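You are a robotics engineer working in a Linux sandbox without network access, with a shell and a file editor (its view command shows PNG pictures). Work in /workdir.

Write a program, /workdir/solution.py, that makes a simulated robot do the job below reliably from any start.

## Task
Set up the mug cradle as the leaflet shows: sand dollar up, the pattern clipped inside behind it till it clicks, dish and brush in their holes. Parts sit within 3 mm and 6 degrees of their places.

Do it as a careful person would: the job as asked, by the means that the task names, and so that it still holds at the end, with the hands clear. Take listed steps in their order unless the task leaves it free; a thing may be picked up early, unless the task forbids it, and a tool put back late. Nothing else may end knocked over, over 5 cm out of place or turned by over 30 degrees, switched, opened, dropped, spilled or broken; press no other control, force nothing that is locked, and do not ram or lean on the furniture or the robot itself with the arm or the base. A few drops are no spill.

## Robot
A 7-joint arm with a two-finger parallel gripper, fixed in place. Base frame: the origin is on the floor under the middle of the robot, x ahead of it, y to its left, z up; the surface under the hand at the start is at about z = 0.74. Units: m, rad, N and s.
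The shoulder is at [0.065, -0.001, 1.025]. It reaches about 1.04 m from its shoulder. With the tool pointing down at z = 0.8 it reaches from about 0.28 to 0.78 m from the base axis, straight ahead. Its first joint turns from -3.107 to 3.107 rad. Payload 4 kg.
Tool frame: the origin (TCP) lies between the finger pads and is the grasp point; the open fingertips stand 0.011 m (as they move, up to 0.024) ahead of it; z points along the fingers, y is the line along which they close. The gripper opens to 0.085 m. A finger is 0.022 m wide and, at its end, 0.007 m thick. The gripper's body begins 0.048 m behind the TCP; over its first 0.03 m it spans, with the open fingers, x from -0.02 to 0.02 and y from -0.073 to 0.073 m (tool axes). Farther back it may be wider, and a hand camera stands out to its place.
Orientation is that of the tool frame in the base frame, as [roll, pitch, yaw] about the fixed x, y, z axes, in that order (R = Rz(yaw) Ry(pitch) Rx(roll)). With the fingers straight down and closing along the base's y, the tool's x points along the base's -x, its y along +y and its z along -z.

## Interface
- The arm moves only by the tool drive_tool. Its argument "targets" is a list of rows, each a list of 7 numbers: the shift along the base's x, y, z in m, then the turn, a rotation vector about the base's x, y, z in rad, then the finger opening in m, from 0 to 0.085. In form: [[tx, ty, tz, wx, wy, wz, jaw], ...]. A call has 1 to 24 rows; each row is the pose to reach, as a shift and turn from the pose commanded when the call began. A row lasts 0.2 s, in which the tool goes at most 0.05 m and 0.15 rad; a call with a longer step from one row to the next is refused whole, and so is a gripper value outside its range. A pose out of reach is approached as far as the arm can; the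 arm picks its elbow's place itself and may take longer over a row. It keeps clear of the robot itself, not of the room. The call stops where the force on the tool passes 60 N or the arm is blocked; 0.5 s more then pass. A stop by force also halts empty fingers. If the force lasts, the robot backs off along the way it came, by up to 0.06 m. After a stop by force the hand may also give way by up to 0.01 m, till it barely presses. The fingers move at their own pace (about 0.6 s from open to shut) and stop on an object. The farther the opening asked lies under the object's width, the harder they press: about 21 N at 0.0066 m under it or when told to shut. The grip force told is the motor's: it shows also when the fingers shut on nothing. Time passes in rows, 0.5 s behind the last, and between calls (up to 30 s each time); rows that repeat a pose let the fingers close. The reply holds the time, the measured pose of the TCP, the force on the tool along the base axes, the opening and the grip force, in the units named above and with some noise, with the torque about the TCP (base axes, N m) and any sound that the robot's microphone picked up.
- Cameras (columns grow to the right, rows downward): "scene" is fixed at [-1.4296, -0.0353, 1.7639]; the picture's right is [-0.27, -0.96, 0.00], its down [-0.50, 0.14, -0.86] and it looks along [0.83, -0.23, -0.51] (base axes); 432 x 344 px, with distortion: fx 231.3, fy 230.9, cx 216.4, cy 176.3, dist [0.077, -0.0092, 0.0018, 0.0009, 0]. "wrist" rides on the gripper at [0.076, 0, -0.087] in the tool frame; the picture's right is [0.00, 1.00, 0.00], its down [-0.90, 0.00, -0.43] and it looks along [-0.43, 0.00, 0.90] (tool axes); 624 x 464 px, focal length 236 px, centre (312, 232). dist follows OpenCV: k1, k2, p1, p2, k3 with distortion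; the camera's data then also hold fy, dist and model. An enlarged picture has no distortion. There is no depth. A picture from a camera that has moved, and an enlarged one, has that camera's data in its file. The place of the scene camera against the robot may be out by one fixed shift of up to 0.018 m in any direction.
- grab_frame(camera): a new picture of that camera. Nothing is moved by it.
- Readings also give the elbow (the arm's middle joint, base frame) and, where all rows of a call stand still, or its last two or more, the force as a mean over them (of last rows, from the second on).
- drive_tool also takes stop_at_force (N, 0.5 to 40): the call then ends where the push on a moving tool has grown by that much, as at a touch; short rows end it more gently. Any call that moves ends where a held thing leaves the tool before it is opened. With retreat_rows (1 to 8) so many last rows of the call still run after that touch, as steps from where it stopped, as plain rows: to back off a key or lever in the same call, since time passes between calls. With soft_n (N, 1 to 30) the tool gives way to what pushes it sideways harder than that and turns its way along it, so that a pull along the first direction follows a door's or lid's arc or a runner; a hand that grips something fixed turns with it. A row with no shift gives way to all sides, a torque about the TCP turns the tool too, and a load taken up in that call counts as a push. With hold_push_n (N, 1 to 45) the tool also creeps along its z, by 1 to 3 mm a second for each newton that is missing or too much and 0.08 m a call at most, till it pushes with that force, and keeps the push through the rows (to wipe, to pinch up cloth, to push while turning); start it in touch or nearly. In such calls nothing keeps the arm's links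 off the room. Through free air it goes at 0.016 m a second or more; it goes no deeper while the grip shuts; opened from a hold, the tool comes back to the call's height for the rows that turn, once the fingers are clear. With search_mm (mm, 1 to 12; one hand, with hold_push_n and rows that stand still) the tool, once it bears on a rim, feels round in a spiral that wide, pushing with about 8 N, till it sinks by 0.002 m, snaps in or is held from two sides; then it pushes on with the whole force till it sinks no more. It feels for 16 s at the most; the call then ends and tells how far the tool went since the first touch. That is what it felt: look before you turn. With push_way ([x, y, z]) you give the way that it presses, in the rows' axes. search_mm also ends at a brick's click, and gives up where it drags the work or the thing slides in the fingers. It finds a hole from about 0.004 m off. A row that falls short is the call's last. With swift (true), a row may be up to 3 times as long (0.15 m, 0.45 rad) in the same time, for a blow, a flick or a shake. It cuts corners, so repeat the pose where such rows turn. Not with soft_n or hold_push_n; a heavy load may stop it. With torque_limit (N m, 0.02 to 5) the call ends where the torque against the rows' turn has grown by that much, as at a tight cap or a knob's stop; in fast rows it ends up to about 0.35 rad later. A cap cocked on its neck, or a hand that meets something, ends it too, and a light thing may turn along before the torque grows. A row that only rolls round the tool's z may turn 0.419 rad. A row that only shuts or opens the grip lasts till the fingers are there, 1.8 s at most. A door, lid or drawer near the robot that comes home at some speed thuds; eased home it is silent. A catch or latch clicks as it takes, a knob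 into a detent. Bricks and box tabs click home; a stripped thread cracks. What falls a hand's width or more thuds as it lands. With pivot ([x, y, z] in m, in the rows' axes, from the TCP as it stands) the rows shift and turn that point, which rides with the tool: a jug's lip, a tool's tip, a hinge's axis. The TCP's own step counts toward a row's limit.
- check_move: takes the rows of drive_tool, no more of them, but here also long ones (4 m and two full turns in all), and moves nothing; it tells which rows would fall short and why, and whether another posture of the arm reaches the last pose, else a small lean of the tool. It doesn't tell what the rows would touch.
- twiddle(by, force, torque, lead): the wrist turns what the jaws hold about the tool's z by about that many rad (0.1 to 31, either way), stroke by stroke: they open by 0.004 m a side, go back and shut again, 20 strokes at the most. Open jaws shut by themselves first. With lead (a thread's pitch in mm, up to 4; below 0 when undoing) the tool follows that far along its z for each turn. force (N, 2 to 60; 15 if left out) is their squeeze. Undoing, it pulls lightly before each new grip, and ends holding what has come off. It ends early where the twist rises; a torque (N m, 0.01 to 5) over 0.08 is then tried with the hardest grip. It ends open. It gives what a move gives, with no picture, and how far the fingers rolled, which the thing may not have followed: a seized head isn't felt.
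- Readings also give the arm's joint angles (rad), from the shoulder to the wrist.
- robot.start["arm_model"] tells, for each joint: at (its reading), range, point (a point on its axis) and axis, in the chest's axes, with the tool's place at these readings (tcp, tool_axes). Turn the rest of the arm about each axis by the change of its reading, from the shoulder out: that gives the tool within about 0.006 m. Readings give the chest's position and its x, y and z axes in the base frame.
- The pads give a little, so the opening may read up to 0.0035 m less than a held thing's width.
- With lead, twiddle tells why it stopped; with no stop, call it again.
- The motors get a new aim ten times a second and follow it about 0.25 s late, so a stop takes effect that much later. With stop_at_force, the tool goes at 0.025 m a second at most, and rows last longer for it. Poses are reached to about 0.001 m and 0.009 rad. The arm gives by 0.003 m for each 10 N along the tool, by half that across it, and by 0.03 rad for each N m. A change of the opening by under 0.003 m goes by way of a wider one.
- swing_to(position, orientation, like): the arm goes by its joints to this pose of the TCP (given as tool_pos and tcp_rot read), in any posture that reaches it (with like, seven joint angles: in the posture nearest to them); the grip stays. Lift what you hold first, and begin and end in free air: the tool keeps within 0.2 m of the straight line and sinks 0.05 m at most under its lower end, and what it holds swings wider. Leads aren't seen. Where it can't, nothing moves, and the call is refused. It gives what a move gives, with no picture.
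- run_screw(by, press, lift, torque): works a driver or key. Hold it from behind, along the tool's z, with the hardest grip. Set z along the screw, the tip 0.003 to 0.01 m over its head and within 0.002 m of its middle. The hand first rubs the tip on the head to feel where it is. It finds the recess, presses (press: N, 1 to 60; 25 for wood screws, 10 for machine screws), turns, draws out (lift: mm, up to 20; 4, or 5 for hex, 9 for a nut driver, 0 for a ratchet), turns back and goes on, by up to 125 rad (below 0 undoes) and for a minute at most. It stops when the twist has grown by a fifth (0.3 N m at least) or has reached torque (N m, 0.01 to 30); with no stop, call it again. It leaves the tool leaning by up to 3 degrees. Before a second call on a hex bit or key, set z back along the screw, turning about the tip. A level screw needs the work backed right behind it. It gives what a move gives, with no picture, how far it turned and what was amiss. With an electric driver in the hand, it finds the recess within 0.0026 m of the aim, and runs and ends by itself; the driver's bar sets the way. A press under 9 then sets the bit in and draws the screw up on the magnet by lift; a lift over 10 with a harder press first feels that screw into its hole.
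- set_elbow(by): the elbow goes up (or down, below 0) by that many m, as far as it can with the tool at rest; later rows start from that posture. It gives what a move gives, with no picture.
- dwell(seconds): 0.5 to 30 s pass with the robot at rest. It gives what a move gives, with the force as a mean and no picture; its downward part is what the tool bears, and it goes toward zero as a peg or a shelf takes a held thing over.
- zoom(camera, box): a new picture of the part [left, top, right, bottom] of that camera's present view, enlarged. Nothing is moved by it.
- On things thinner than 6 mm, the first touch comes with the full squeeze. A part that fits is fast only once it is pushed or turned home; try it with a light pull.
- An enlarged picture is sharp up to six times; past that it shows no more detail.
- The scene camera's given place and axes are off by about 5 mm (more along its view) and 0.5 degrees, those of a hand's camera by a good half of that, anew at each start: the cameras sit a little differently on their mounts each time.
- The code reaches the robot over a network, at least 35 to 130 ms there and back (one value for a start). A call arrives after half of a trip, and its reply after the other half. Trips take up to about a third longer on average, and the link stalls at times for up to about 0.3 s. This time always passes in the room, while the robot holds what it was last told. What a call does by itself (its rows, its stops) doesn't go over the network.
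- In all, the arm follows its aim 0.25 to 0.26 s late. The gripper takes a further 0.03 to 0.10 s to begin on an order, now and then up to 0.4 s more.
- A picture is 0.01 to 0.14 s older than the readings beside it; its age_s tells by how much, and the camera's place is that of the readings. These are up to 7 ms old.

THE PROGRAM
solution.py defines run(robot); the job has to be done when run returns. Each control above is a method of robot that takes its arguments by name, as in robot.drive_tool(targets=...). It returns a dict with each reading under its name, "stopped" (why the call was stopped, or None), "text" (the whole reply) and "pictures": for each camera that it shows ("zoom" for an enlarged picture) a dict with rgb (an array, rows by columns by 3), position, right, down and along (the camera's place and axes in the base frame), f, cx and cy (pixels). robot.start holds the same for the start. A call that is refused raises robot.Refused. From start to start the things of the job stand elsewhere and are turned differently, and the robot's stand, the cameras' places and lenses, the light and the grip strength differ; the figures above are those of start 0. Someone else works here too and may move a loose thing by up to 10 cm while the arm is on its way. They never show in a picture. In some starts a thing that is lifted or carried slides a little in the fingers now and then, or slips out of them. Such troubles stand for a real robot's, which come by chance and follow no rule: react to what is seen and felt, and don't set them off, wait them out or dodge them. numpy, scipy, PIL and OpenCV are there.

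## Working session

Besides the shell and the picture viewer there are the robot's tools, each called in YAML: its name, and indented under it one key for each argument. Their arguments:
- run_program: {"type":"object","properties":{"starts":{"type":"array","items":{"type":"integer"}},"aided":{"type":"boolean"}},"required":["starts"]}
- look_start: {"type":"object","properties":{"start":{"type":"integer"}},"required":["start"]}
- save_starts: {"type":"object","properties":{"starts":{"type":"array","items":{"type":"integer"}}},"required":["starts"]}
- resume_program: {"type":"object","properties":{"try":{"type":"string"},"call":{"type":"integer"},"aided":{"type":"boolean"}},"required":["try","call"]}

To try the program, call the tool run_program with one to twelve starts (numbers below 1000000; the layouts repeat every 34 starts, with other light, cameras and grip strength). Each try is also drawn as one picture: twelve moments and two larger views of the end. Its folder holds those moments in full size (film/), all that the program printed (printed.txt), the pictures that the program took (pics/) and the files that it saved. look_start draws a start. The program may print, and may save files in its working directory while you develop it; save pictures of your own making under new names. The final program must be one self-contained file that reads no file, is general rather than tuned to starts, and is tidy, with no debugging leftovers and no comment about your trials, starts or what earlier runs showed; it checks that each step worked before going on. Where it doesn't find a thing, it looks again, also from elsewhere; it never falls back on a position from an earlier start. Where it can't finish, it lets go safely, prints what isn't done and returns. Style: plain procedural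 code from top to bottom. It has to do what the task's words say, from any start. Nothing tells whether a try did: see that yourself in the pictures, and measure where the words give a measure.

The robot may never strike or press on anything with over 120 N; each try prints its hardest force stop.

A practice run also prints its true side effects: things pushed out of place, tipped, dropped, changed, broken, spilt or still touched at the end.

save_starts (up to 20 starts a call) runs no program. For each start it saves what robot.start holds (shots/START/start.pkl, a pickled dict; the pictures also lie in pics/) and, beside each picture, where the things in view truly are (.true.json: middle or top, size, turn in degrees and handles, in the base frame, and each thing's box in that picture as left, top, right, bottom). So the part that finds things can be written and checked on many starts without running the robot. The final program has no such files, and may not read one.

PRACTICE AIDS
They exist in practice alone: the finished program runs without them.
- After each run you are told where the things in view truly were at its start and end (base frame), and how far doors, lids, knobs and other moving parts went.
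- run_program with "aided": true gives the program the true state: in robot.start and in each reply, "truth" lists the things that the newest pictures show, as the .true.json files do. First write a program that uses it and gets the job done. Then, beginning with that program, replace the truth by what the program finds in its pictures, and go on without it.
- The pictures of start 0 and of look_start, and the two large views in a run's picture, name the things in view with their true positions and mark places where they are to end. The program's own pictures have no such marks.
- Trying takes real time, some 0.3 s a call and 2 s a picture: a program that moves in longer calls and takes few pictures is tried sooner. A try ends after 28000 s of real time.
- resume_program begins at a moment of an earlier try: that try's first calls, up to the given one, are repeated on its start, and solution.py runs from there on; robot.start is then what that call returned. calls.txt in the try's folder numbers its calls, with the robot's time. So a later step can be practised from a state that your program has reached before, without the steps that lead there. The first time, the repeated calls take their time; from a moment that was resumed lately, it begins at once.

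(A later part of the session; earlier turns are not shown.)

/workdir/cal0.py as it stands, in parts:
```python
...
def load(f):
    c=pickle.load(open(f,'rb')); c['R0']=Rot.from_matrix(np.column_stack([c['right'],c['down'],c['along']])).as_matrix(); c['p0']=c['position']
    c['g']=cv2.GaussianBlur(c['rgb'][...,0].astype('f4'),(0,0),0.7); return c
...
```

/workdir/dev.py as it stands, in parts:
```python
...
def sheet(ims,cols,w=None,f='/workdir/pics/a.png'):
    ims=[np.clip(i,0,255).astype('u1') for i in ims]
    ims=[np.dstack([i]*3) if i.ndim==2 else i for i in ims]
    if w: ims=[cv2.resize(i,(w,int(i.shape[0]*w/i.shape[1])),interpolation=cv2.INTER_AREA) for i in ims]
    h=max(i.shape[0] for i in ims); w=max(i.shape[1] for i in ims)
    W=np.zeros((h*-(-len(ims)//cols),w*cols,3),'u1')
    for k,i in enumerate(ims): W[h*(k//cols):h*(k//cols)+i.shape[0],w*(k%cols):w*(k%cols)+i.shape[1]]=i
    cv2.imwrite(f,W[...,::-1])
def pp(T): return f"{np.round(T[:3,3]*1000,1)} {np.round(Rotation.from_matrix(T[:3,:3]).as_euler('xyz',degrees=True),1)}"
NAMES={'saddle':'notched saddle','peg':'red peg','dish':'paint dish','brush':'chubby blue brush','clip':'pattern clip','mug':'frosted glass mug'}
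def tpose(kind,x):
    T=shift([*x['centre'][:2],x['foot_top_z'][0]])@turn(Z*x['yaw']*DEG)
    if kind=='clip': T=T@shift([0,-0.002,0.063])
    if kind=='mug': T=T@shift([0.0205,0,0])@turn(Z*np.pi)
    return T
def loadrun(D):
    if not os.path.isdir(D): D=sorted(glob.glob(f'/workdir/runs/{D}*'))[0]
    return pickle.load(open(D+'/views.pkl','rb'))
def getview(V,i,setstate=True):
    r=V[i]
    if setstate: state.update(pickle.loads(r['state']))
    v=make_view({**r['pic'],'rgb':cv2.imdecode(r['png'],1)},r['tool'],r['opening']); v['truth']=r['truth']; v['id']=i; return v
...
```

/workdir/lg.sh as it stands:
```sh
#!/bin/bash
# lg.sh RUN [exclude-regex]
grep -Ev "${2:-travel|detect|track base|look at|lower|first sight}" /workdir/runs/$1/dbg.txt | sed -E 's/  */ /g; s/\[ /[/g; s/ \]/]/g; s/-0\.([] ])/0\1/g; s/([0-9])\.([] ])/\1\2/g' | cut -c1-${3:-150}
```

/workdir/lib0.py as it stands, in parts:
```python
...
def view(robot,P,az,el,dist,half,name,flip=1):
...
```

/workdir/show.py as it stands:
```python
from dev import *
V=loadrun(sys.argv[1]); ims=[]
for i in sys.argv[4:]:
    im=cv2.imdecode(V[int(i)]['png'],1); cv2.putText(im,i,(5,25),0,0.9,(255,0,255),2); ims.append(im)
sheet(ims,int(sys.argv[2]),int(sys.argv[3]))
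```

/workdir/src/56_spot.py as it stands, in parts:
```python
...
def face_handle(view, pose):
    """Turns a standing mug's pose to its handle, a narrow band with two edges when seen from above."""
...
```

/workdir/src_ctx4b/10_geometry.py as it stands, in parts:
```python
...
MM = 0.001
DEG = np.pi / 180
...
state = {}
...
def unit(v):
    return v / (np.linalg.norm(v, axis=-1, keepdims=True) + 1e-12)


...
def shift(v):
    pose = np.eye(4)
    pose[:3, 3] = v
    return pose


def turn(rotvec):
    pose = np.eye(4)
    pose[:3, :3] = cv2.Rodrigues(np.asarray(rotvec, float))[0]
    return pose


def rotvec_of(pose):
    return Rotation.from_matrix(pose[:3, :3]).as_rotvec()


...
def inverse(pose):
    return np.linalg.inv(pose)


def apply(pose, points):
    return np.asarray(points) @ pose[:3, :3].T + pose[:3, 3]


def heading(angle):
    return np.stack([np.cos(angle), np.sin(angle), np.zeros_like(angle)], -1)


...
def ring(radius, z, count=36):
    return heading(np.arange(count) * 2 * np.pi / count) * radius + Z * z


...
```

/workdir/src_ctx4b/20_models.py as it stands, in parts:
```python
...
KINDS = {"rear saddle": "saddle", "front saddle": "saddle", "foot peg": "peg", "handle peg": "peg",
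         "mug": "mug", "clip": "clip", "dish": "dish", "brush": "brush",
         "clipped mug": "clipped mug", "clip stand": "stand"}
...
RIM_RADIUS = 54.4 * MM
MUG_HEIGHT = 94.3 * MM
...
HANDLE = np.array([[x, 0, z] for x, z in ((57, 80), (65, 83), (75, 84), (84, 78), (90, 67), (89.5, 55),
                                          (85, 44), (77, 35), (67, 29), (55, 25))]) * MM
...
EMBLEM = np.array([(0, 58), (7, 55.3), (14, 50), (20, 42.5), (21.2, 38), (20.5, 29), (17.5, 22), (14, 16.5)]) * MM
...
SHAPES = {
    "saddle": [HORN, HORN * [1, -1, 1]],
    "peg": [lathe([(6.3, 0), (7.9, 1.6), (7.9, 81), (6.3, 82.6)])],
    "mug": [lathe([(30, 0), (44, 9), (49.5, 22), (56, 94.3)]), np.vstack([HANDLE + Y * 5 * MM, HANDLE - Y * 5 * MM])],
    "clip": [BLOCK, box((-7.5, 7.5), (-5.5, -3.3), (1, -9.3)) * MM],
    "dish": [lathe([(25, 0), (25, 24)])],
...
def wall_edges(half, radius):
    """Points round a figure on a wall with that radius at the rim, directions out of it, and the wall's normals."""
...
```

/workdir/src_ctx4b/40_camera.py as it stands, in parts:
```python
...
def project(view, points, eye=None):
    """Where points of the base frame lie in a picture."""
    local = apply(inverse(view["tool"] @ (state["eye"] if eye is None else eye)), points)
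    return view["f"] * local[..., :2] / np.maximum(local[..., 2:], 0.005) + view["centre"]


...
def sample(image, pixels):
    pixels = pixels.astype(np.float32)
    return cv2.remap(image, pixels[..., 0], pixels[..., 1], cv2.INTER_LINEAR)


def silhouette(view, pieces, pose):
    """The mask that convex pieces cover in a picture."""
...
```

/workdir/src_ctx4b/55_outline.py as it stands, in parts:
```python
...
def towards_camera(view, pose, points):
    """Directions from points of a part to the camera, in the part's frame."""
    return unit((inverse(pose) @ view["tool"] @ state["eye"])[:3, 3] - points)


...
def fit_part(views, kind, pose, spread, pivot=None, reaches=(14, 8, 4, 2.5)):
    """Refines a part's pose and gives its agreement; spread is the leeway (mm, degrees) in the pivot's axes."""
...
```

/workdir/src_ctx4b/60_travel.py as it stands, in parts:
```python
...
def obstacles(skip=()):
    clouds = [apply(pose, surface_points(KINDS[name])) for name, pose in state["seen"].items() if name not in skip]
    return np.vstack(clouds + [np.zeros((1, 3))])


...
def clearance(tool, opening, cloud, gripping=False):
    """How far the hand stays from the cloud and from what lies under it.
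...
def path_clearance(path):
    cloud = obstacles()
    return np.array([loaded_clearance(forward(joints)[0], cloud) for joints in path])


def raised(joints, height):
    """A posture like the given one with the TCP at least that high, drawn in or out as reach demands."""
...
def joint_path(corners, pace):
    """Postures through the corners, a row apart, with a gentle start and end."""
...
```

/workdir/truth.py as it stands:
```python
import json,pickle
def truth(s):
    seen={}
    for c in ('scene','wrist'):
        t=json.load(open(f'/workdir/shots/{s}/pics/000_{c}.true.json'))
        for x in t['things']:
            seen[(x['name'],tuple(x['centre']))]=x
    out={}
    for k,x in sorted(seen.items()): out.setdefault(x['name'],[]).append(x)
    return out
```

```bash
cd /workdir && cat > t.py <<'E'
from dev import *
V=loadrun('038_start22')
for i in (29,31,32,33,34,35,36,48,50,63,65,68):
    v=getview(V,i)
    for x in v['truth']:
        if 'mug' in x['name']: print(i,apply(inverse(state['base']),x['centre'])*1e3,{k:x[k] for k in x if k not in('name','box','centre')})
    if state['held']:
        P=inverse(state['base'])@v['tool']@state['grip']; print('  est',pp(P),apply(P,[.0205,0,.047])*1e3)
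ims=[]
for i in (32,33,35,38,63,65):
    v=getview(V,i+1); g=state['grip'];v=getview(V,i); im=v['rgb'].copy()
    for q in (ring(RIM_RADIUS,MUG_HEIGHT,90),wall_edges(EMBLEM,0.056)[0],HANDLE):
        for p in project(v,apply(v['tool']@g,q)): cv2.circle(im,(int(p[0]*8),int(p[1]*8)),8,(0,255,0),-1,shift=3)
    ims.append(im)
sheet(ims,3,520)
E
python3 t.py; sed -n 120,132p runs/038_start22/log.txt | cut -c1-200
```

```text
29 [241.36  24.98  45.04] {'size': [0.153, 0.112, 0.094], 'yaw': -28.0, 'tilt': 0, 'foot_top_z': [0.758, 0.852]}
29 [289.6    9.94  29.04] {'size': [0.24, 0.27, 0.098], 'yaw': -48.0, 'tilt': 0, 'foot_top_z': [0.74, 0.838]}
31 [241.36  24.98  45.04] {'size': [0.153, 0.112, 0.094], 'yaw': -28.0, 'tilt': 0, 'foot_top_z': [0.758, 0.852]}
31 [289.6    9.94  29.04] {'size': [0.24, 0.27, 0.098], 'yaw': -48.0, 'tilt': 0, 'foot_top_z': [0.74, 0.838]}
32 [-31.85 -18.23 128.04] {'size': [0.153, 0.112, 0.094], 'yaw': 74.0, 'tilt': 83, 'foot_top_z': [0.796, 0.98]}
32 [289.6    9.94  29.04] {'size': [0.24, 0.27, 0.098], 'yaw': -48.0, 'tilt': 0, 'foot_top_z': [0.74, 0.838]}
  est [-82.6 -12.1 143. ] [83.  -0.1 90.1] [-35.97   8.46 148.78]
33 [-32.61 -18.48 128.04] {'size': [0.153, 0.112, 0.094], 'yaw': 74.0, 'tilt': 83, 'foot_top_z': [0.796, 0.98]}
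33 [288.78  10.47  29.04] {'size': [0.24, 0.27, 0.098], 'yaw': -48.0, 'tilt': 0, 'foot_top_z': [0.74, 0.838]}
  est [-83.4 -12.5 143. ] [83.  -0.1 90.3] [-36.79   8.2  148.78]
34 [-30.59 -10.67  84.04] {'size': [0.153, 0.112, 0.094], 'yaw': 91.0, 'tilt': 82, 'foot_top_z': [0.756, 0.933]}
34 [288.78  10.47  29.04] {'size': [0.24, 0.27, 0.098], 'yaw': -48.0, 'tilt': 0, 'foot_top_z': [0.74, 0.838]}
  est [-79.3  -7.2  96. ] [83.5 -1.6 89.7] [-32.5   12.83 101.91]
35 [-28.47  -9.94  81.04] {'size': [0.153, 0.112, 0.094], 'yaw': 105.0, 'tilt': 82, 'foot_top_z': [0.754, 0.927]}
35 [288.78  10.47  29.04] {'size': [0.24, 0.27, 0.098], 'yaw': -48.0, 'tilt': 0, 'foot_top_z': [0.74, 0.838]}
  est [-79.4  -7.1  92.2] [83.6 -1.8 89.8] [-32.57  13.02  98.08]
36 [-27.72 -13.46  87.04] {'size': [0.153, 0.112, 0.094], 'yaw': 93.0, 'tilt': 82, 'foot_top_z': [0.758, 0.936]}
36 [288.78  10.47  29.04] {'size': [0.24, 0.27, 0.098], 'yaw': -48.0, 'tilt': 0, 'foot_top_z': [0.74, 0.838]}
  est [-79.6  -8.6 103. ] [83.  -0.9 89.7] [-32.8   11.57 109.1 ]
48 [-31.43 -20.67 130.04] {'size': [0.153, 0.112, 0.094], 'yaw': 62.0, 'tilt': 83, 'foot_top_z': [0.794, 0.986]}
48 [289.23  10.25  29.04] {'size': [0.24, 0.27, 0.098], 'yaw': -48.0, 'tilt': 0, 'foot_top_z': [0.74, 0.838]}
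  est [-81.8 -12.5 142.9] [83.3 -0.1 90. ] [-35.16   8.   148.43]
50 [-31.54 -12.19  84.04] {'size': [0.153, 0.112, 0.094], 'yaw': 93.0, 'tilt': 82, 'foot_top_z': [0.756, 0.933]}
50 [289.23  10.25  29.04] {'size': [0.24, 0.27, 0.098], 'yaw': -48.0, 'tilt': 0, 'foot_top_z': [0.74, 0.838]}
  est [-80.9  -6.5  94.1] [83.6 -2.3 89.8] [-34.16  13.64 100.17]
63 [-33.19   6.18 146.04] {'size': [0.153, 0.112, 0.094], 'yaw': -136.0, 'tilt': 83, 'foot_top_z': [0.841, 0.971]}
63 [289.23  10.25  29.04] {'size': [0.24, 0.27, 0.098], 'yaw': -48.0, 'tilt': 0, 'foot_top_z': [0.74, 0.838]}
  est [-81.7 -12.5 142.8] [83.  -0.1 90.2] [-35.12   8.11 148.59]
65 [-33.9    6.87  90.04] {'size': [0.153, 0.112, 0.094], 'yaw': -136.0, 'tilt': 82, 'foot_top_z': [0.784, 0.916]}
65 [289.23  10.25  29.04] {'size': [0.24, 0.27, 0.098], 'yaw': -48.0, 'tilt': 0, 'foot_top_z': [0.74, 0.838]}
  est [-80.7 -12.6  85.3] [82.9  0.1 90. ] [-34.05   7.98  91.05]
68 [-31.79   7.61  77.04] {'size': [0.153, 0.112, 0.094], 'yaw': -135.0, 'tilt': 82, 'foot_top_z': [0.775, 0.899]}
120 drive 8  t213.9 p[0.5538, 0.3426, 0.9189] F[-0.1, -0.5, -4.4] M[0.1, -0.18, -0.02] o0.0059 g20.2 q[ 0.3  1.1 -0.1  0.7 -0.5  1.7  2. ]   deliver/carry/lift/drive
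121 drive 24  t219.3 p[0.3578, 0.4207, 0.9365] F[0.9, 0.4, -2.6] M[-0.22, -0.12, -0.04] o0.0059 g20.1 q[ 0.7  0.8  0.3  1.3 -0.9  1.6 -0.3]   carry/come_over/travel/drive
122 drive 13  t222.4 p[0.2721, 0.424, 0.9405] F[-0.1, -0.7, -3.9] M[-0.2, 0.01, -0.01] o0.0059 g20.7 q[ 0.9  0.7  0.4  1.6 -1.   1.6 -1.2]  ['mean force: [-0.05, -0.15, -2.98]'] carry/come_over/travel
123 zoom 0 {'camera': 'wrist', 'box': [0, 0, 324, 241]}  install/deliver/carry/snap
124 zoom 0 {'camera': 'wrist', 'box': [0, 55, 551, 464]}  set_down/hover/look_in_hand/snap
125 drive 9  t224.9 p[0.2786, 0.4247, 0.8925] F[2.8, 2.3, 5.5] M[0.44, -0.38, -0.04] o0.0069 g21.0 q[ 0.9  0.8  0.4  1.6 -1.   1.5 -1.1]  ['mean force: [2.46, 2.81, 4.79]'] set_down/hover/arrive/drive
126 zoom 0 {'camera': 'wrist', 'box': [0, 53, 553, 464]}  set_down/hover/look_in_hand/snap
127 drive 3  t226.2 p[0.2792, 0.4234, 0.8867] F[2.8, 2.9, 4.0] M[0.48, -0.35, -0.07] o0.0081 g20.7 q[ 0.9  0.8  0.4  1.6 -1.   1.5 -1.1]  ['mean force: [2.57, 3.82, 4.04]'] set_down/hover/arrive/drive
128 zoom 0 {'camera': 'wrist', 'box': [0, 59, 545, 464]}  set_down/hover/look_in_hand/snap
129 drive 3  t227.5 p[0.2744, 0.4197, 0.88] F[-0.8, -1.5, 16.3] M[0.43, -0.36, -0.04] o0.0111 g21.5 q[ 0.9  0.8  0.4  1.6 -1.   1.5 -1.1]   set_down/lower/move/drive
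130 drive 2 {'stop_at_force': 6} t228.6 p[0.2774, 0.4224, 0.8829] F[2.7, 2.6, 3.3] M[0.25, -0.38, -0.03] o0.0095 g20.7 q[ 0.9  0.8  0.4  1.6 -1.   1.5 -1.1] stopped in row 2: the force on the tool cha
131 drive 12 {'stop_at_force': 6} t229.8 p[0.2787, 0.4224, 0.8847] F[2.6, 2.6, -0.6] M[0.37, -0.38, -0.05] o0.0084 g20.9 q[ 0.9  0.8  0.4  1.6 -1.   1.5 -1.1] stopped in row 3: the force on the tool c
132 drive 6  t231.5 p[0.278, 0.4225, 0.8974] F[3.5, 3.1, -0.7] M[0.26, -0.41, -0.09] o0.0066 g20.8 q[ 0.9  0.8  0.4  1.6 -1.   1.5 -1.1]  ['mean force: [3.6, 3.3, -1.49]'] install/deliver/arrive/drive
```

View /workdir/pics/a.png

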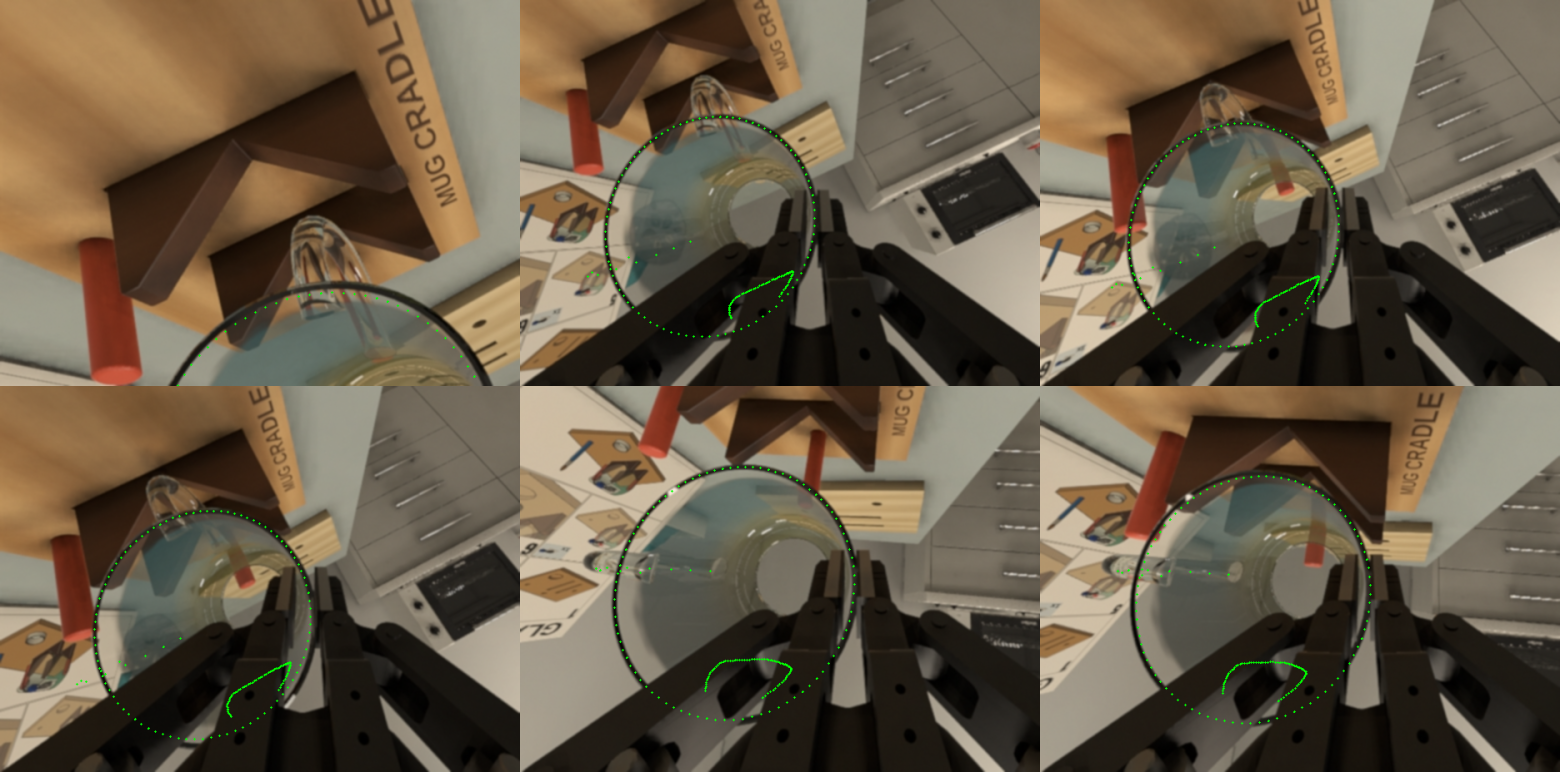

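```bash
cd /workdir && grep "detect mug" runs/038_start22/dbg.txt; cat > t.py <<'E'
from dev import *
V=loadrun('038_start22')
ims=[]
for ids in ((27,28,29),(42,43,44)):
  getview(V,ids[-1]+1); P=state['seen']['mug']
  for i in ids:
    v=getview(V,i); im=v['rgb']*(0.6+0.4*v['free'][...,None])
    for q in (ring(RIM_RADIUS,MUG_HEIGHT,90),wall_edges(EMBLEM,0.056)[0][::3],HANDLE):
        for p in project(v,apply(P,q)): cv2.circle(im,(int(p[0]*8),int(p[1]*8)),8,(0,255,0),-1,shift=3)
    ims.append(im)
sheet(ims,3,520)
E
python3 t.py
```

```text
[c17 v10] detect mug [514.7 305.8 757.9] [ -0.   0. 152.] 0.9917
[c112 v29] detect mug [514.4 305.6 757.3] [   0.1    0.1 -108. ] 0.9889
[c160 v44] detect mug [507.3 314.8 757.2] [   0.1    0.1 -102.5] 0.9444
[c208 v59] detect mug [494.8 325.3 757.3] [ -0.    0.  147.5] 0.9861
```

View /workdir/pics/a.png

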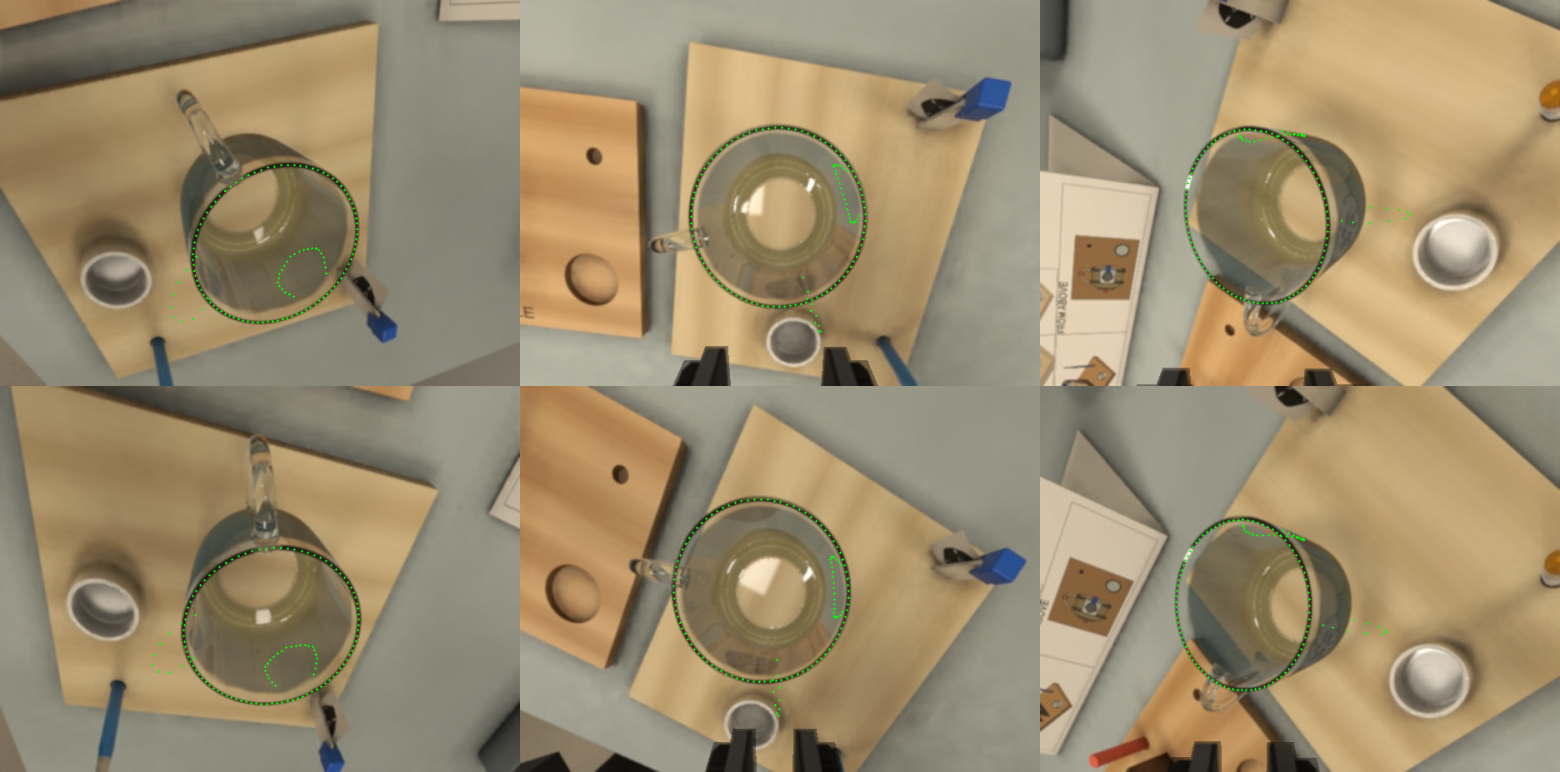

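```bash
cd /workdir && cat > t2.py <<'E'
from dev import *
D=[]
for R in sorted(glob.glob('runs/0[2-9]*')):
    if not os.path.exists(R+'/views.pkl'): continue
    V=loadrun(R)
    def mug(i):
        m=[x for x in (V[i]['truth'] or []) if x['name']==NAMES['mug']]
        return m[0] if m and m[0]['tilt']==0 else None
    i=0
    while i+2<len(V):
        if all('study' in V[k]['who'] for k in (i,i+1,i+2)):
            m=mug(i+1)
            if m:
                try: vs=[getview(V,k) for k in (i,i+1,i+2)]
                except Exception as e: print(R,e); break
                P=tpose('mug',m)
                if towards_camera(vs[1],P,Z*MUG_HEIGHT)[2]>0.97: D.append((R,i,[{k:(v[k].astype('f2') if k in('rgb','free') else v[k]) for k in v if k!='truth'} for v in vs],state['eye'],P))
            i+=3
        else: i+=1
print(len(D)); pickle.dump(D,open('/tmp/mugs.pkl','wb'))
E
python3 t2.py
```

```text
39
```

```bash
cd /workdir && cat > t3.py <<'E'
from dev import *
D=pickle.load(open('/tmp/mugs.pkl','rb'))
ANG=np.arange(720)*0.5*DEG
def handle_score(view,pose,last=8.5):
    steps=np.arange(0.5,last,0.2)
    arch=np.column_stack([np.interp(steps,np.arange(len(HANDLE)),column) for column in HANDLE.T])
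    spine=arch[:,0,None]*heading(ANG)[:,None]+arch[:,2,None]*Z
    across=unit(np.cross(np.gradient(spine,axis=1),towards_camera(view,pose,spine)))*MM
    free=view['free']*(1-cv2.dilate(silhouette(view,SHAPES['mug'][:1],pose),None,iterations=2))
    sides=[];shown=1
    for side in (-1,1):
        px=[project(view,apply(pose,spine+across*d*side)) for d in (4,6.5,9)]
        edge,near,far=(np.log(sample(view['rgb'],p)+20) for p in px)
        shown=shown*(sample(free,px[2])>0.99)
        sides.append(np.clip(np.linalg.norm(edge-near,axis=2)-np.linalg.norm(far-near,axis=2),0,0.3))
    return gaussian_filter1d((np.sqrt(sides[0]*sides[1])*shown).sum(1)/(shown.sum(1)+8),1.5,mode='wrap')
for R,i,vs,eye,P in D:
    state.update(eye=eye,table=.74,gain=np.ones(3,'f4'))
    vs=[{**v,'rgb':v['rgb'].astype('f4'),'free':v['free'].astype('f4')} for v in vs]
    P,sh=fit_part(vs,'mug',P,(5,5,.5,.2,.2,0))
    old=np.degrees(rotvec_of(inverse(P)@face_handle(vs[1],P))[2])
    out=f'{R[5:]:12s} {i} old {old:6.1f} '
    S=np.array([handle_score(v,P,4 if k==1 else 8.5) for k,v in enumerate(vs)])
    for s in (S[1],S.sum(0),np.sqrt(S+.003).sum(0)**2):
        s=np.roll(s,360); t=s[340:380].max(); f=max(s[:330].max(),s[390:].max())
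        out+=f'| {(np.argmax(s[340:380])-20)/2:5.1f} {t/f:4.1f} '
    print(out,np.round(S[:,[-2,-1,0,1,2]].max(1),2))
E
python3 t3.py
```

```text
020_start2   44 old    0.5 |   0.5  1.7 |   0.5  3.2 |   0.5  3.3  [0.04 0.1  0.07]
020_start3   39 old   -0.5 |  -0.5  2.0 |  -0.5  3.2 |   0.0  3.3  [0.05 0.09 0.04]
020_start6   39 old   -0.5 |  -0.5  1.7 |  -0.5  2.6 |  -0.5  3.1  [0.05 0.09 0.07]
021_start0   44 old    0.0 |   0.0  1.3 |   0.0  2.7 |   0.0  3.2  [0.05 0.08 0.06]
021_start1   39 old    0.0 |   0.0  1.6 |   0.0  3.4 |   0.0  3.8  [0.04 0.09 0.09]
021_start10  39 old    0.0 |  -0.5  2.0 |   0.0  2.6 |   0.0  3.5  [0.05 0.09 0.07]
021_start11  40 old   -0.0 |   0.0  2.0 |   0.0  3.3 |   0.0  3.7  [0.04 0.1  0.05]
021_start12  40 old   -0.0 |   0.0  1.8 |   0.0  2.8 |   0.0  2.9  [0.07 0.09 0.04]
021_start3   39 old   -0.5 |  -0.5  1.9 |   0.0  3.0 |   0.0  3.2  [0.06 0.09 0.04]
021_start5   44 old    0.0 |   0.0  1.7 |   0.0  2.9 |   0.0  3.1  [0.05 0.08 0.05]
021_start7   44 old    0.0 |   0.0  1.9 |   0.0  3.6 |   0.0  3.6  [0.09 0.09 0.03]
021_start9   39 old    0.5 |   0.5  2.1 |   0.5  2.8 |   0.5  2.8  [0.06 0.09 0.03]
026_start0   27 old    0.0 |   0.0  2.0 |   0.0  4.1 |   0.0  4.5  [0.06 0.09 0.07]
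026_start10  27 old   -0.5 |  -0.5  2.2 |  -0.5  3.0 |  -0.5  3.9  [0.05 0.09 0.07]
026_start12  28 old   -0.5 |  -0.5  1.8 |   0.0  3.2 |   0.0  3.2  [0.08 0.08 0.04]
031_start12  28 old   -0.5 |  -0.5  1.7 |  -0.5  3.0 |  -0.5  3.1  [0.07 0.08 0.04]
031_start16  32 old    0.5 |   0.5  1.9 |   0.5  3.4 |   0.5  4.0  [0.07 0.1  0.09]
031_start24  27 old   -0.0 |   0.0  4.7 |  -0.5  4.5 |  -0.5  4.1  [0.06 0.09 0.07]
031_start26  27 old   -0.5 |  -0.5  2.0 |   0.0  4.1 |   0.0  5.4  [0.08 0.09 0.09]
031_start8   29 old    0.0 |   0.0  2.1 |  -0.5  3.9 |  -0.5  4.0  [0.06 0.1  0.08]
031_start9   27 old    0.5 |   0.5  2.2 |   0.5  2.9 |   0.5  3.2  [0.07 0.08 0.03]
033_start3   18 old    0.0 |  -0.5  1.0 |  -0.5  3.3 |  -0.5  3.8  [0.11 0.06 0.06]
037_start11  29 old    0.5 |   0.0  1.3 |   0.0  4.0 |   0.0  4.2  [0.1  0.08 0.08]
037_start18  40 old    0.5 |   0.0  1.1 |   0.0  3.1 |   0.0  3.3  [0.06 0.07 0.09]
037_start20  30 old    0.5 |   0.0  1.2 |   0.0  3.2 |   0.0  3.5  [0.07 0.08 0.08]
037_start24  30 old    0.5 |   0.0  1.8 |   0.0  3.8 |   0.0  4.3  [0.07 0.06 0.07]
037_start27  29 old    0.5 |   0.0  1.0 |   0.5  2.5 |   0.5  3.4  [0.06 0.08 0.07]
037_start27  37 old    0.0 |   0.0  1.8 |   0.0  3.6 |   0.0  3.5  [0.09 0.11 0.08]
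037_start28  40 old   -0.0 |   0.0  1.7 |   0.0  1.9 |   0.0  2.0  [0.04 0.08 0.03]
038_start19  27 old    0.0 |   0.0  1.1 |   0.0  3.4 |   0.0  3.8  [0.09 0.08 0.09]
038_start21  27 old    0.5 |   0.5  0.9 |   0.0  1.4 |   0.0  1.8  [0.03 0.05 0.05]
038_start22  27 old  100.0 |   0.0  1.0 |   0.0  2.9 |   0.0  3.6  [0.09 0.07 0.05]
038_start22  42 old  109.5 |   4.0  0.5 |   0.0  1.7 |  -0.5  1.9  [0.05 0.03 0.07]
038_start22  57 old    0.5 |   0.5  1.5 |   0.5  2.7 |   0.5  3.0  [0.03 0.07 0.06]
038_start23  27 old    0.5 |   0.0  1.0 |   0.0  2.9 |   0.0  3.5  [0.05 0.07 0.09]
038_start25  27 old    0.5 |   0.0  1.1 |   0.0  2.8 |   0.0  3.7  [0.06 0.07 0.08]
038_start29  27 old    0.5 |   0.0  1.0 |   0.0  3.4 |   0.0  4.0  [0.1  0.07 0.08]
038_start32  88 old    0.5 |   0.5  1.1 |   0.0  3.2 |   0.5  3.2  [0.05 0.07 0.11]
038_start33  27 old   -0.5 |  -1.0  0.7 |  -0.5  2.9 |  -0.5  3.5  [0.07 0.04 0.07]
```

```bash
cd /workdir && cat > t3.py <<'E'
from dev import *
D=pickle.load(open('/tmp/mugs.pkl','rb'))
ANG=np.arange(720)*0.5*DEG
def handle_score(view,pose,last,cl,ds,mode):
    steps=np.arange(0.5,last,0.2)
    arch=np.column_stack([np.interp(steps,np.arange(len(HANDLE)),column) for column in HANDLE.T])
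    spine=arch[:,0,None]*heading(ANG)[:,None]+arch[:,2,None]*Z
    across=unit(np.cross(np.gradient(spine,axis=1),towards_camera(view,pose,spine)))*MM
    free=view['free']*(1-silhouette(view,SHAPES['mug'][:1],pose))
    sides=[];shown=1
    for side in (-1,1):
        px=[project(view,apply(pose,spine+across*d*side)) for d in ds]
        edge,near,far=(np.log(sample(view['rgb'],p)+20) for p in px)
        shown=shown*(sample(free,px[2])>0.99)
        sides.append(np.clip(np.linalg.norm(edge-near,axis=2)-mode*np.linalg.norm(far-near,axis=2),0,cl))
    return gaussian_filter1d((np.sqrt(sides[0]*sides[1])*shown).sum(1)/(shown.sum(1)+8),1.5,mode='wrap')
DD=[]
for R,i,vs,eye,P in D:
    state.update(eye=eye,table=.74,gain=np.ones(3,'f4'))
    vs=[{**v,'rgb':v['rgb'].astype('f4'),'free':v['free'].astype('f4')} for v in vs]
    P,sh=fit_part(vs,'mug',P,(5,5,.5,.2,.2,0)); DD.append((vs,eye,P))
for cfg in [(8.5,.3,(4,6.5,9),1),(8.5,.15,(4,6.5,9),1),(8.5,.08,(4,6.5,9),1),(8.5,.15,(4,6.5,9),2),(8.5,.15,(4,7,9),2),(8.5,.15,(3.5,6.5,9),1.5),(8.5,.15,(4.5,7,10),1.5),(8.5,.15,(4,7.5,11),1.5),(8.5,.15,(4,7.5,11),3)]:
    o=[]
    for vs,eye,P in DD:
        state['eye']=eye
        S=np.array([handle_score(v,P,*cfg) for v in vs]); s=np.roll(np.sqrt(S+.003).sum(0)**2,360)
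        o.append(((np.argmax(s[340:380])-20)/2,s[340:380].max()/max(s[:330].max(),s[390:].max())))
    o=np.array(o); print(cfg,abs(o[:,0]).max(),o[:,0].std().round(2),np.sort(o[:,1])[[0,1,2,3,19]])
E
python3 t3.py
```

```text
(8.5, 0.3, (4, 6.5, 9), 1) 0.5 0.3 [1.66 2.41 2.52 2.58 3.4 ]
(8.5, 0.15, (4, 6.5, 9), 1) 0.5 0.31 [1.83 2.19 2.23 2.35 2.69]
(8.5, 0.08, (4, 6.5, 9), 1) 0.5 0.3 [1.76 1.87 1.89 1.92 2.18]
(8.5, 0.15, (4, 6.5, 9), 2) 0.5 0.31 [0.99 2.2  2.32 2.38 3.07]
(8.5, 0.15, (4, 7, 9), 2) 0.5 0.28 [1.5  2.32 2.55 2.67 3.11]
(8.5, 0.15, (3.5, 6.5, 9), 1.5) 0.5 0.29 [1.38 1.72 1.85 1.89 2.42]
(8.5, 0.15, (4.5, 7, 10), 1.5) 0.5 0.34 [1.77 2.82 2.97 3.   3.66]
(8.5, 0.15, (4, 7.5, 11), 1.5) 0.5 0.29 [1.86 2.47 2.52 2.61 3.13]
(8.5, 0.15, (4, 7.5, 11), 3) 0.5 0.32 [1.28 2.03 2.25 2.39 3.46]
```

```bash
cd /workdir && cat > t4.py <<'E'
from dev import *
import re
for R in sorted(glob.glob('runs/03[4-8]*')):
    if not os.path.exists(R+'/views.pkl'): continue
    V=loadrun(R); o=[]; o2=[]
    for i,r in enumerate(V[:-1]):
        if not r['truth']: continue
        st=pickle.loads(r['state']); nx=pickle.loads(V[i+1]['state'])
        if 'look_in_hand' in r['who'] and KINDS[st['held']] in('peg','brush') and nx['held']:
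            k=KINDS[st['held']]; P0=r['tool']@st['grip']; P1=r['tool']@nx['grip']; mid=Z*(.0413 if k=='peg' else .075)
            x=min([x for x in r['truth'] if x['name']==NAMES[k]],key=lambda x:np.linalg.norm(x['centre']-apply(P0,mid)))
            o2.append(f"{k} v{i} before {(apply(P0,mid)-x['centre'])*1e3} {np.degrees(np.arccos(P0[2,2])):.0f} after {(apply(P1,mid)-x['centre'])*1e3} {np.degrees(np.arccos(P1[2,2])):.0f} true {x['tilt']}")
        m=[x for x in r['truth'] if x['name']==NAMES['mug'] and x['tilt']>70]; b=[x for x in r['truth'] if x['name']=='cradle base']
        if m and b and (V[i+1]['who'][-3:]!=r['who'][-3:]):
            B=shift([*b[0]['centre'][:2],.76])@turn(Z*b[0]['yaw']*DEG); w=[a for a in r['who'] if a in('hover','inspect','hang_clip','click_clip','close_in')]
            if w: o.append(f"{w[0][:5]} {apply(inverse(B),m[0]['centre'])[0]*1e3+35.9:.1f}")
    if o: print(R[5:],' '.join(o))
    for l in o2[:6]: print('     ',R[5:],l)
E
python3 t4.py | sed -E 's/  */ /g'
```

```text
 034_start14 peg v42 before [-1.05 0.26 0.25] 0 after [-2.33 0.46 -1.58] 3 true 1
 034_start14 peg v43 before [-2.31 1.22 -2.07] 0 after [-2.21 1.28 -2.08] 0 true 3
037_start11 hover 4.7 inspe 4.4 close 4.4 hang_ 4.4 hang_ 4.4 hang_ 4.4 click 0.3 click 0.3 click -2.0 inspe -2.0 close -2.0 close -2.0
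037_start18 hover 4.8 inspe 7.6 close 7.6 hover 3.4 inspe 5.5 close 5.5 hang_ 5.5 hang_ 5.5 hang_ 5.5 click 6.2 click 6.2 click -0.2 inspe -0.2 close -0.2 close 5.5 inspe 5.5 close 5.5 hover -0.2
 037_start18 peg v30 before [-0.53 0.18 0.32] 0 after [0.11 0.11 0.15] 1 true 179
 037_start18 peg v31 before [ 0.68 -0.25 -0.52] 0 after [ 1.24 -0.42 -0.11] 0 true 179
037_start20 hover 4.6 inspe 6.1 close 6.1 hang_ 6.1 hang_ 6.1 hang_ 6.1 click 1.1 click 1.1 click -0.3 inspe -0.3 close -0.3 close -0.3
037_start24 hover 0.7 inspe -1.5 close -1.5 hover 0.7 inspe 2.1 close 2.1 hang_ 2.1 hang_ 2.1 hang_ 2.1 click -2.3 click -2.3 click -1.5 inspe -1.5 close -1.5 hover -0.1 inspe -0.1 close -0.1 close -0.1
037_start27 hover 4.7 inspe 5.8 close 5.8 hang_ 5.8 hang_ 5.8 hang_ 5.8 click 2.1 click 2.1 click 0.8 inspe 0.8 close 0.8 close 0.8
037_start28 hover 3.7 inspe 5.2 close 5.2 hang_ 5.2 hang_ 5.2 hang_ 5.2 click -1.9 click -1.9 click -4.8 inspe -4.8 close -4.8 hover 1.0 inspe 0.9 close 0.9 close 0.9
 037_start28 peg v30 before [-0.17 0.71 0.17] 0 after [ 0.02 -0.46 0.08] 0 true 179
 037_start28 peg v31 before [-0.29 -0.42 -0.55] 0 after [-0.27 -0.24 -0.5 ] 0 true 180
038_start19 hover 6.2 inspe 6.2 close 6.2 hang_ 6.2 hang_ 6.2 hang_ 6.2 click 6.2 click 6.2 click 4.1 inspe 4.1 close 4.1 hover 0.5 inspe 0.5 close 0.5
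038_start21 hover 4.1 inspe 4.1 close 4.1 hang_ 4.1 hang_ 4.1 hang_ 4.1 click 4.1 click 4.1 click 2.7 inspe 2.7 close 2.7 hover 0.5 inspe -0.9 close -0.9
038_start22 hover 2.5 inspe 4.6 close 4.6 hang_ 4.6 hang_ 4.6 hang_ 5.3 click 5.3 click 5.3 click 3.2 inspe 3.2 close 3.2 hover -0.3 inspe 0.4 close 0.4
038_start23 hover 4.1 inspe 5.5 close 5.5 hang_ 5.5 hang_ 5.5 hang_ 5.5 click 5.5 click 5.5 click -2.3 inspe -2.3 close -2.3 hover 1.3 inspe 0.5 close 0.5
038_start25 hover 5.5 inspe 6.2 close 6.2 hang_ 6.2 hang_ 6.2 hang_ 6.2 click 3.4 click 3.4 click 3.4 click 3.4 click 3.4 inspe 3.4 close 3.4 hover 1.3 inspe 0.5 close 0.5
038_start29 hover 5.5 inspe 6.2 close 6.2 hang_ 6.2 hang_ 6.2 hang_ 6.2 click 5.5 click 5.5 click 4.1 inspe 4.1 close 4.1 hover 1.3 inspe -0.2 close -0.2
038_start32 hover 4.1 inspe 4.8 close 4.8 hang_ 4.8 hang_ 4.8 hang_ 4.8 click 4.1 click 4.1 click 2.0 inspe 2.0 close 2.0 close 2.0 hover 2.0 inspe 2.0 close 2.0 hover 2.0 close 2.0 hover 2.0 close 2.0
 038_start32 brush v140 before [-0.35 0.09 1.28] 0 after [ 0.37 -1.87 0.51] 3 true 1
 038_start32 brush v141 before [ 0.14 -1.45 1.58] 0 after [ 0.62 -2.82 0.97] 2 true 2
 038_start32 brush v158 before [-0.38 -0.03 -0.52] 89 after [-1.02 0.63 -2.63] 91 true 89
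 038_start32 brush v159 before [-0.89 1.31 -2.6 ] 89 after [-0.96 1.29 -2.31] 89 true 88
 038_start32 brush v174 before [-0.29 2.32 -1.71] 90 after [-0.3 0.77 -2.64] 91 true 89
 038_start32 brush v175 before [-0.05 0.38 -2.36] 90 after [-0.15 0.41 -2.14] 90 true 89
038_start33 hover -0.7 inspe 0.7 close 0.7 hang_ 0.7 hang_ 0.7 hang_ 0.7 click 0.7 click 0.7 click -4.3 inspe -4.3 close -4.3 hover 1.4 inspe 0.7 close 0.7
```

```bash
cd /workdir && ./lg.sh 037_start18 "first sight|push|inspect (rear|front|foot|handle)" 150 | sed -n '/PLAN dish/,/PLAN brush/p'; a=$(grep -n "PLAN dish" runs/037_start18/dbg.txt | sed -E 's/.*\[c([0-9]+) .*/\1/'); sed -n "$((a+8)),$((a+22))p" runs/037_start18/log.txt | sed -E 's/M\[[^]]*\]//; s/stopped in row ([0-9]+): the force[^[]*/STOP /; s/  */ /g' | cut -c1-210; grep "inspect" runs/037_start18/dbg.txt | sed -E 's/  */ /g' | tail -19 | head -12
```

```text
[c269 v75] PLAN dish False 0.9195 [0 4.3 35.4] [180 15 90] [0.66 0.55 0 1.8 0.16 1.02 0.45] [0.9 0.61 0.01 1.71 -0.3 0.95 -0.96]
[c269 v75] travel 25 0.2 0.02943 [0.66 0.55 0 1.8 0.16 1.02 0.45]
[c272 v76] look at dish [0.6 0 0] [0 0 0] 0.9917
[c275 v77] look at dish [0.5 0 0] [0 0 0] 0.8167
[c277 v77] gripped 0.0498 [-0.05 -0.39 0.12]
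[c278 v77] travel 16 0 0.002999 [0.9 0.61 0.01 1.72 -0.3 0.94 -0.96]
[c280 v78] track base False [0.8 -0.1 0] [0 0 0] 0.9903
[c283 v78] tap [0.21 5.44 10.38] [0 0.6 -0.4]
[c286 v78] tap [-0.29 0.43 -0.03] [0.5 -0.7 0.5]
[c289 v79] look at dish [0.8 -0.2 0] [0 0 0] 1
[c289 v79] travel 11 0.38 -0.002437 [1.25 0.48 0 1.34 -0.49 1.05 -0.85]
[c291 v80] travel 13 0 0.1138 [1.61 1 0 0.35 0.01 1.7 -0.09]
[c293 v81] travel 15 0 0.1844 [1.98 0.68 0 0.95 0.44 1.36 1.15]
[c295 v82] travel 15 0 0.1028 [1.1 0.35 0 1.47 0.44 1.35 1.49]
[c297 v83] travel 14 0 0.1347 [0.42 0.44 0 1.4 -0.14 1.26 0.83]
[c299 v84] travel 14 0 0.1363 [-0.17 0.07 0 2.04 -0.73 1.01 0.28]
[c301 v85] detect brush [447.4 136 745] [0 0 0] 0.7937
[c301 v85] travel 11 0 0.04237 [-0.12 0.09 0 2.18 -0.62 0.79 -0.84]
[c303 v86] travel 15 0 0.009248 [0.35 0.23 0 2.05 0.01 0.77 -0.06]
[c305 v87] travel 18 0.2 0.01016 [0.79 0.21 0 2 0.53 0.94 1.26]
[c307 v88] detect brush [447.4 136.4 746] [0 0 0] 0.7099
[c307 v88] PLAN brush False 0.3925 [0 0 104.5] [180 0 90] [0.34 0.34 0 1.77 0 1.03 0.89] [0.99 0.66 0 1.31 0 1.17 1.19]
277 drive 2 t484.1 p[0.3827, 0.2009, 0.7928] F[-0.5, -0.5, -1.3] o0.0498 g28.4 q[0.7 0.7 0. 1.8 0.1 0.8 0.5] ['mean force: [-0.05, -0.39, 0.12]'] take/close_in/set_jaw/drive
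278 drive 8 t486.3 p[0.3831, 0.2002, 0.8642] F[0.5, 0.5, -1.0] o0.0498 g28.3 q[0.7 0.6 0. 1.8 0.1 1. 0.5] deliver/carry/lift/drive
279 drive 18 t490.5 p[0.2768, 0.3877, 0.8548] F[1.0, -0.3, -0.3] o0.0498 g28.7 q[ 1. 0.6 0.2 1.7 -0.4 1. -0.8] ['mean force: [-0.1, -0.15, -0.44]'] carry/come_over/travel/drive
280 zoom 0 {'camera': 'wrist', 'box': [0, 0, 471, 350]} install/deliver/carry/snap
281 drive 7 t492.6 p[0.2765, 0.3825, 0.8298] F[-1.3, -0.6, -1.3] o0.0498 g29.1 q[ 1. 0.6 0.2 1.8 -0.5 0.9 -0.8] insert/lower/move/drive
282 drive 1 {'stop_at_force': 4} t493.4 p[0.276, 0.3833, 0.8283] F[-0.1, -0.2, -0.5] o0.0498 g28.4 q[ 1. 0.7 0.2 1.8 -0.5 0.9 -0.8] lower/feel/move/drive
283 drive 24 {'stop_at_force': 4} t498.6 p[0.2759, 0.3827, 0.795] F[0.0, 0.6, -0.4] o0.0498 g29.0 q[ 1. 0.7 0.2 1.8 -0.5 0.8 -0.8] STOP ["stopped in row 23: the force on the tool changed by as much as was asked
284 drive 2 t499.6 p[0.2778, 0.3877, 0.7979] F[-0.3, 0.6, 0.4] o0.0498 g28.5 q[ 1. 0.7 0.2 1.8 -0.5 0.8 -0.8] insert/lower/move/drive
285 drive 1 {'stop_at_force': 4} t500.4 p[0.2778, 0.3876, 0.7969] F[-0.4, 0.0, -0.2] o0.0498 g28.2 q[ 1. 0.7 0.2 1.8 -0.5 0.8 -0.8] lower/feel/move/drive
286 drive 10 {'stop_at_force': 4} t503.0 p[0.2774, 0.3872, 0.785] F[0.5, -0.7, 0.5] o0.0498 g29.2 q[ 1. 0.7 0.2 1.8 -0.5 0.8 -0.8] STOP ["stopped in row 10: the force on the tool changed by as much as was asked
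287 drive 2 t504.2 p[0.2773, 0.3872, 0.785] F[0.3, 1.6, -0.4] o0.0699 g0.1 q[ 1. 0.7 0.2 1.8 -0.5 0.8 -0.8] ['mean force: [0.18, 0.13, -0.05]'] deliver/release/set_jaw/drive
288 drive 8 t506.4 p[0.2777, 0.3876, 0.8555] F[-0.4, -0.5, -0.6] o0.0699 g0.1 q[ 1. 0.6 0.2 1.7 -0.4 1. -0.8] ['mean force: [-0.13, -0.3, 0.8]'] deliver/release/back_off/drive
289 zoom 0 {'camera': 'wrist', 'box': [220, 131, 402, 266]} attempt/install/look_at_part/snap
290 drive 13 t509.9 p[0.1271, 0.5989, 1.0501] F[-0.1, 0.4, 0.1] o0.0699 g0.0 q[ 1.3 0.5 0. 1.3 -0.5 1.1 -0.8] ['mean force: [0.06, 0.4, -0.07]'] look_round/look_from/travel/drive
291 zoom 0 {'camera': 'wrist', 'box': [115, 0, 519, 301]} install/find/look_round/snap
[c269 v75] inspect rear saddle [-0.2 0.3 -0. ] [-0.1 -0.1 -1. ] 0.2619
[c269 v75] inspect front saddle [-0.4 -0.3 -0. ] [-1.1 -0.5 -0.8] 0.5571
[c269 v75] inspect foot peg [-0.3 -0.4 -1. ] [-1. 1.2 -0. ] 1
[c269 v75] inspect handle peg [0.3 0.2 0.5] [-0.3 -0.4 -0. ] 0.8265
[c269 v75] inspect clipped mug [-0.2 0.5 -1.2] [0.2 0.1 0.1] 0.9
[c337 v94] inspect rear saddle [ 0.1 0.1 -0.3] [ 0.2 -0. 0.1] 0.8043
[c337 v94] inspect front saddle [ 0.3 0.1 -0.1] [0.1 0.1 0.3] 1
[c337 v94] inspect foot peg [ 0.5 -0.2 -0.3] [ 0.1 -0.2 -0. ] 1
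[c337 v94] inspect handle peg [0.2 0.2 0.7] [-0.6 0. 0. ] 0.6413
[c337 v94] inspect clipped mug [-0. 0.1 4.1] [ 0.7 0.1 -0.1] 0.9107
[c337 v94] inspect dish [ 0.4 -0.4 -0.5] [ 0.3 -0. -0. ] 0.907
[c337 v94] inspect brush [-0.1 0. 0.1] [0.2 0. 0.1] 0.7024
```

```bash
cd /workdir && cat > t.py <<'E'
from dev import *
V=loadrun('037_start18')
for i in range(75,92):
    v=getview(V,i); m=[x for x in v['truth'] if x['name']==NAMES['mug']]
    print(i,V[i]['call'],V[i]['who'][-3:],[apply(inverse(state['base']),x['centre'])*1e3 for x in m])
v=getview(V,79); q=state['joints']
print(pp(inverse(state['base'])@state['tool']))
for h in (0,.2,.38):
    j=np.array([1.25,0.48,0,1.34,-0.49,1.05,-0.85]); p=joint_path([q,raised(q,.74+h),raised(j,.74+h),j],1); print(h,path_clearance(p)*1e3)
for dz in range(-70,60,10): print(dz,round(clearance(shift(Z*dz*MM)@state['tool'],.07,obstacles(['dish']))*1e3,1),end='; ')
E
python3 t.py; python3 show.py 037_start18 3 520 78 79 80 3 7 10
```

```text
75 269 ['install', 'inspect', 'look_round'] [array([-36.95,   8.2 ,  78.09])]
76 272 ['fetch', 'take', 'look_at_part'] [array([-36.54,   8.06,  78.09])]
77 275 ['take', 'close_in', 'look_at_part'] [array([-36.54,   8.06,  78.09])]
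78 280 ['install', 'deliver', 'carry'] [array([-36.54,   8.06,  78.09])]
79 289 ['attempt', 'install', 'look_at_part'] [array([-30.88,   8.06,  77.09])]
80 291 ['install', 'find', 'look_round'] [array([-30.88,   8.06,  77.09])]
81 293 ['install', 'find', 'look_round'] [array([-30.88,   8.06,  77.09])]
82 295 ['install', 'find', 'look_round'] [array([-30.88,   8.06,  77.09])]
83 297 ['install', 'find', 'look_round'] [array([-30.88,   8.06,  77.09])]
84 299 ['install', 'find', 'look_round'] [array([-30.88,   8.06,  77.09])]
85 301 ['install', 'find', 'look_round'] [array([-30.88,   8.06,  77.09])]
86 303 ['fetch', 'study', 'look_round'] [array([-30.88,   8.06,  77.09])]
87 305 ['fetch', 'study', 'look_round'] [array([-30.88,   8.06,  77.09])]
88 307 ['fetch', 'study', 'look_round'] [array([-30.88,   8.06,  77.09])]
89 309 ['fetch', 'take', 'look_at_part'] [array([-30.88,   8.06,  77.09])]
90 312 ['take', 'close_in', 'look_at_part'] [array([-30.88,   8.06,  77.09])]
91 317 ['install', 'deliver', 'carry'] [array([-30.88,   8.06,  77.09])]
[ 92.3 -47.5  95.6] [-179.5   14.5   29.9]
0 [ 21.62   9.05   0.    14.53  24.87  57.22  87.58 119.18 143.32 155.89]
0.2 [ 28.52  34.32  50.07  42.67  57.08  57.2   75.25 104.12 125.74 145.06 155.89]
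0.38 [ 28.59  34.73  42.42  77.03 117.7  158.68 199.34 204.07 195.21 186.2  187.44 198.99 211.15 195.48 169.05 155.89]
-70 16.8; -60 26.8; -50 33.8; -40 33.5; -30 34.7; -20 34.1; -10 33.6; 0 31.6; 10 29.4; 20 30.1; 30 31.6; 40 34.7; 50 40.0; 
```

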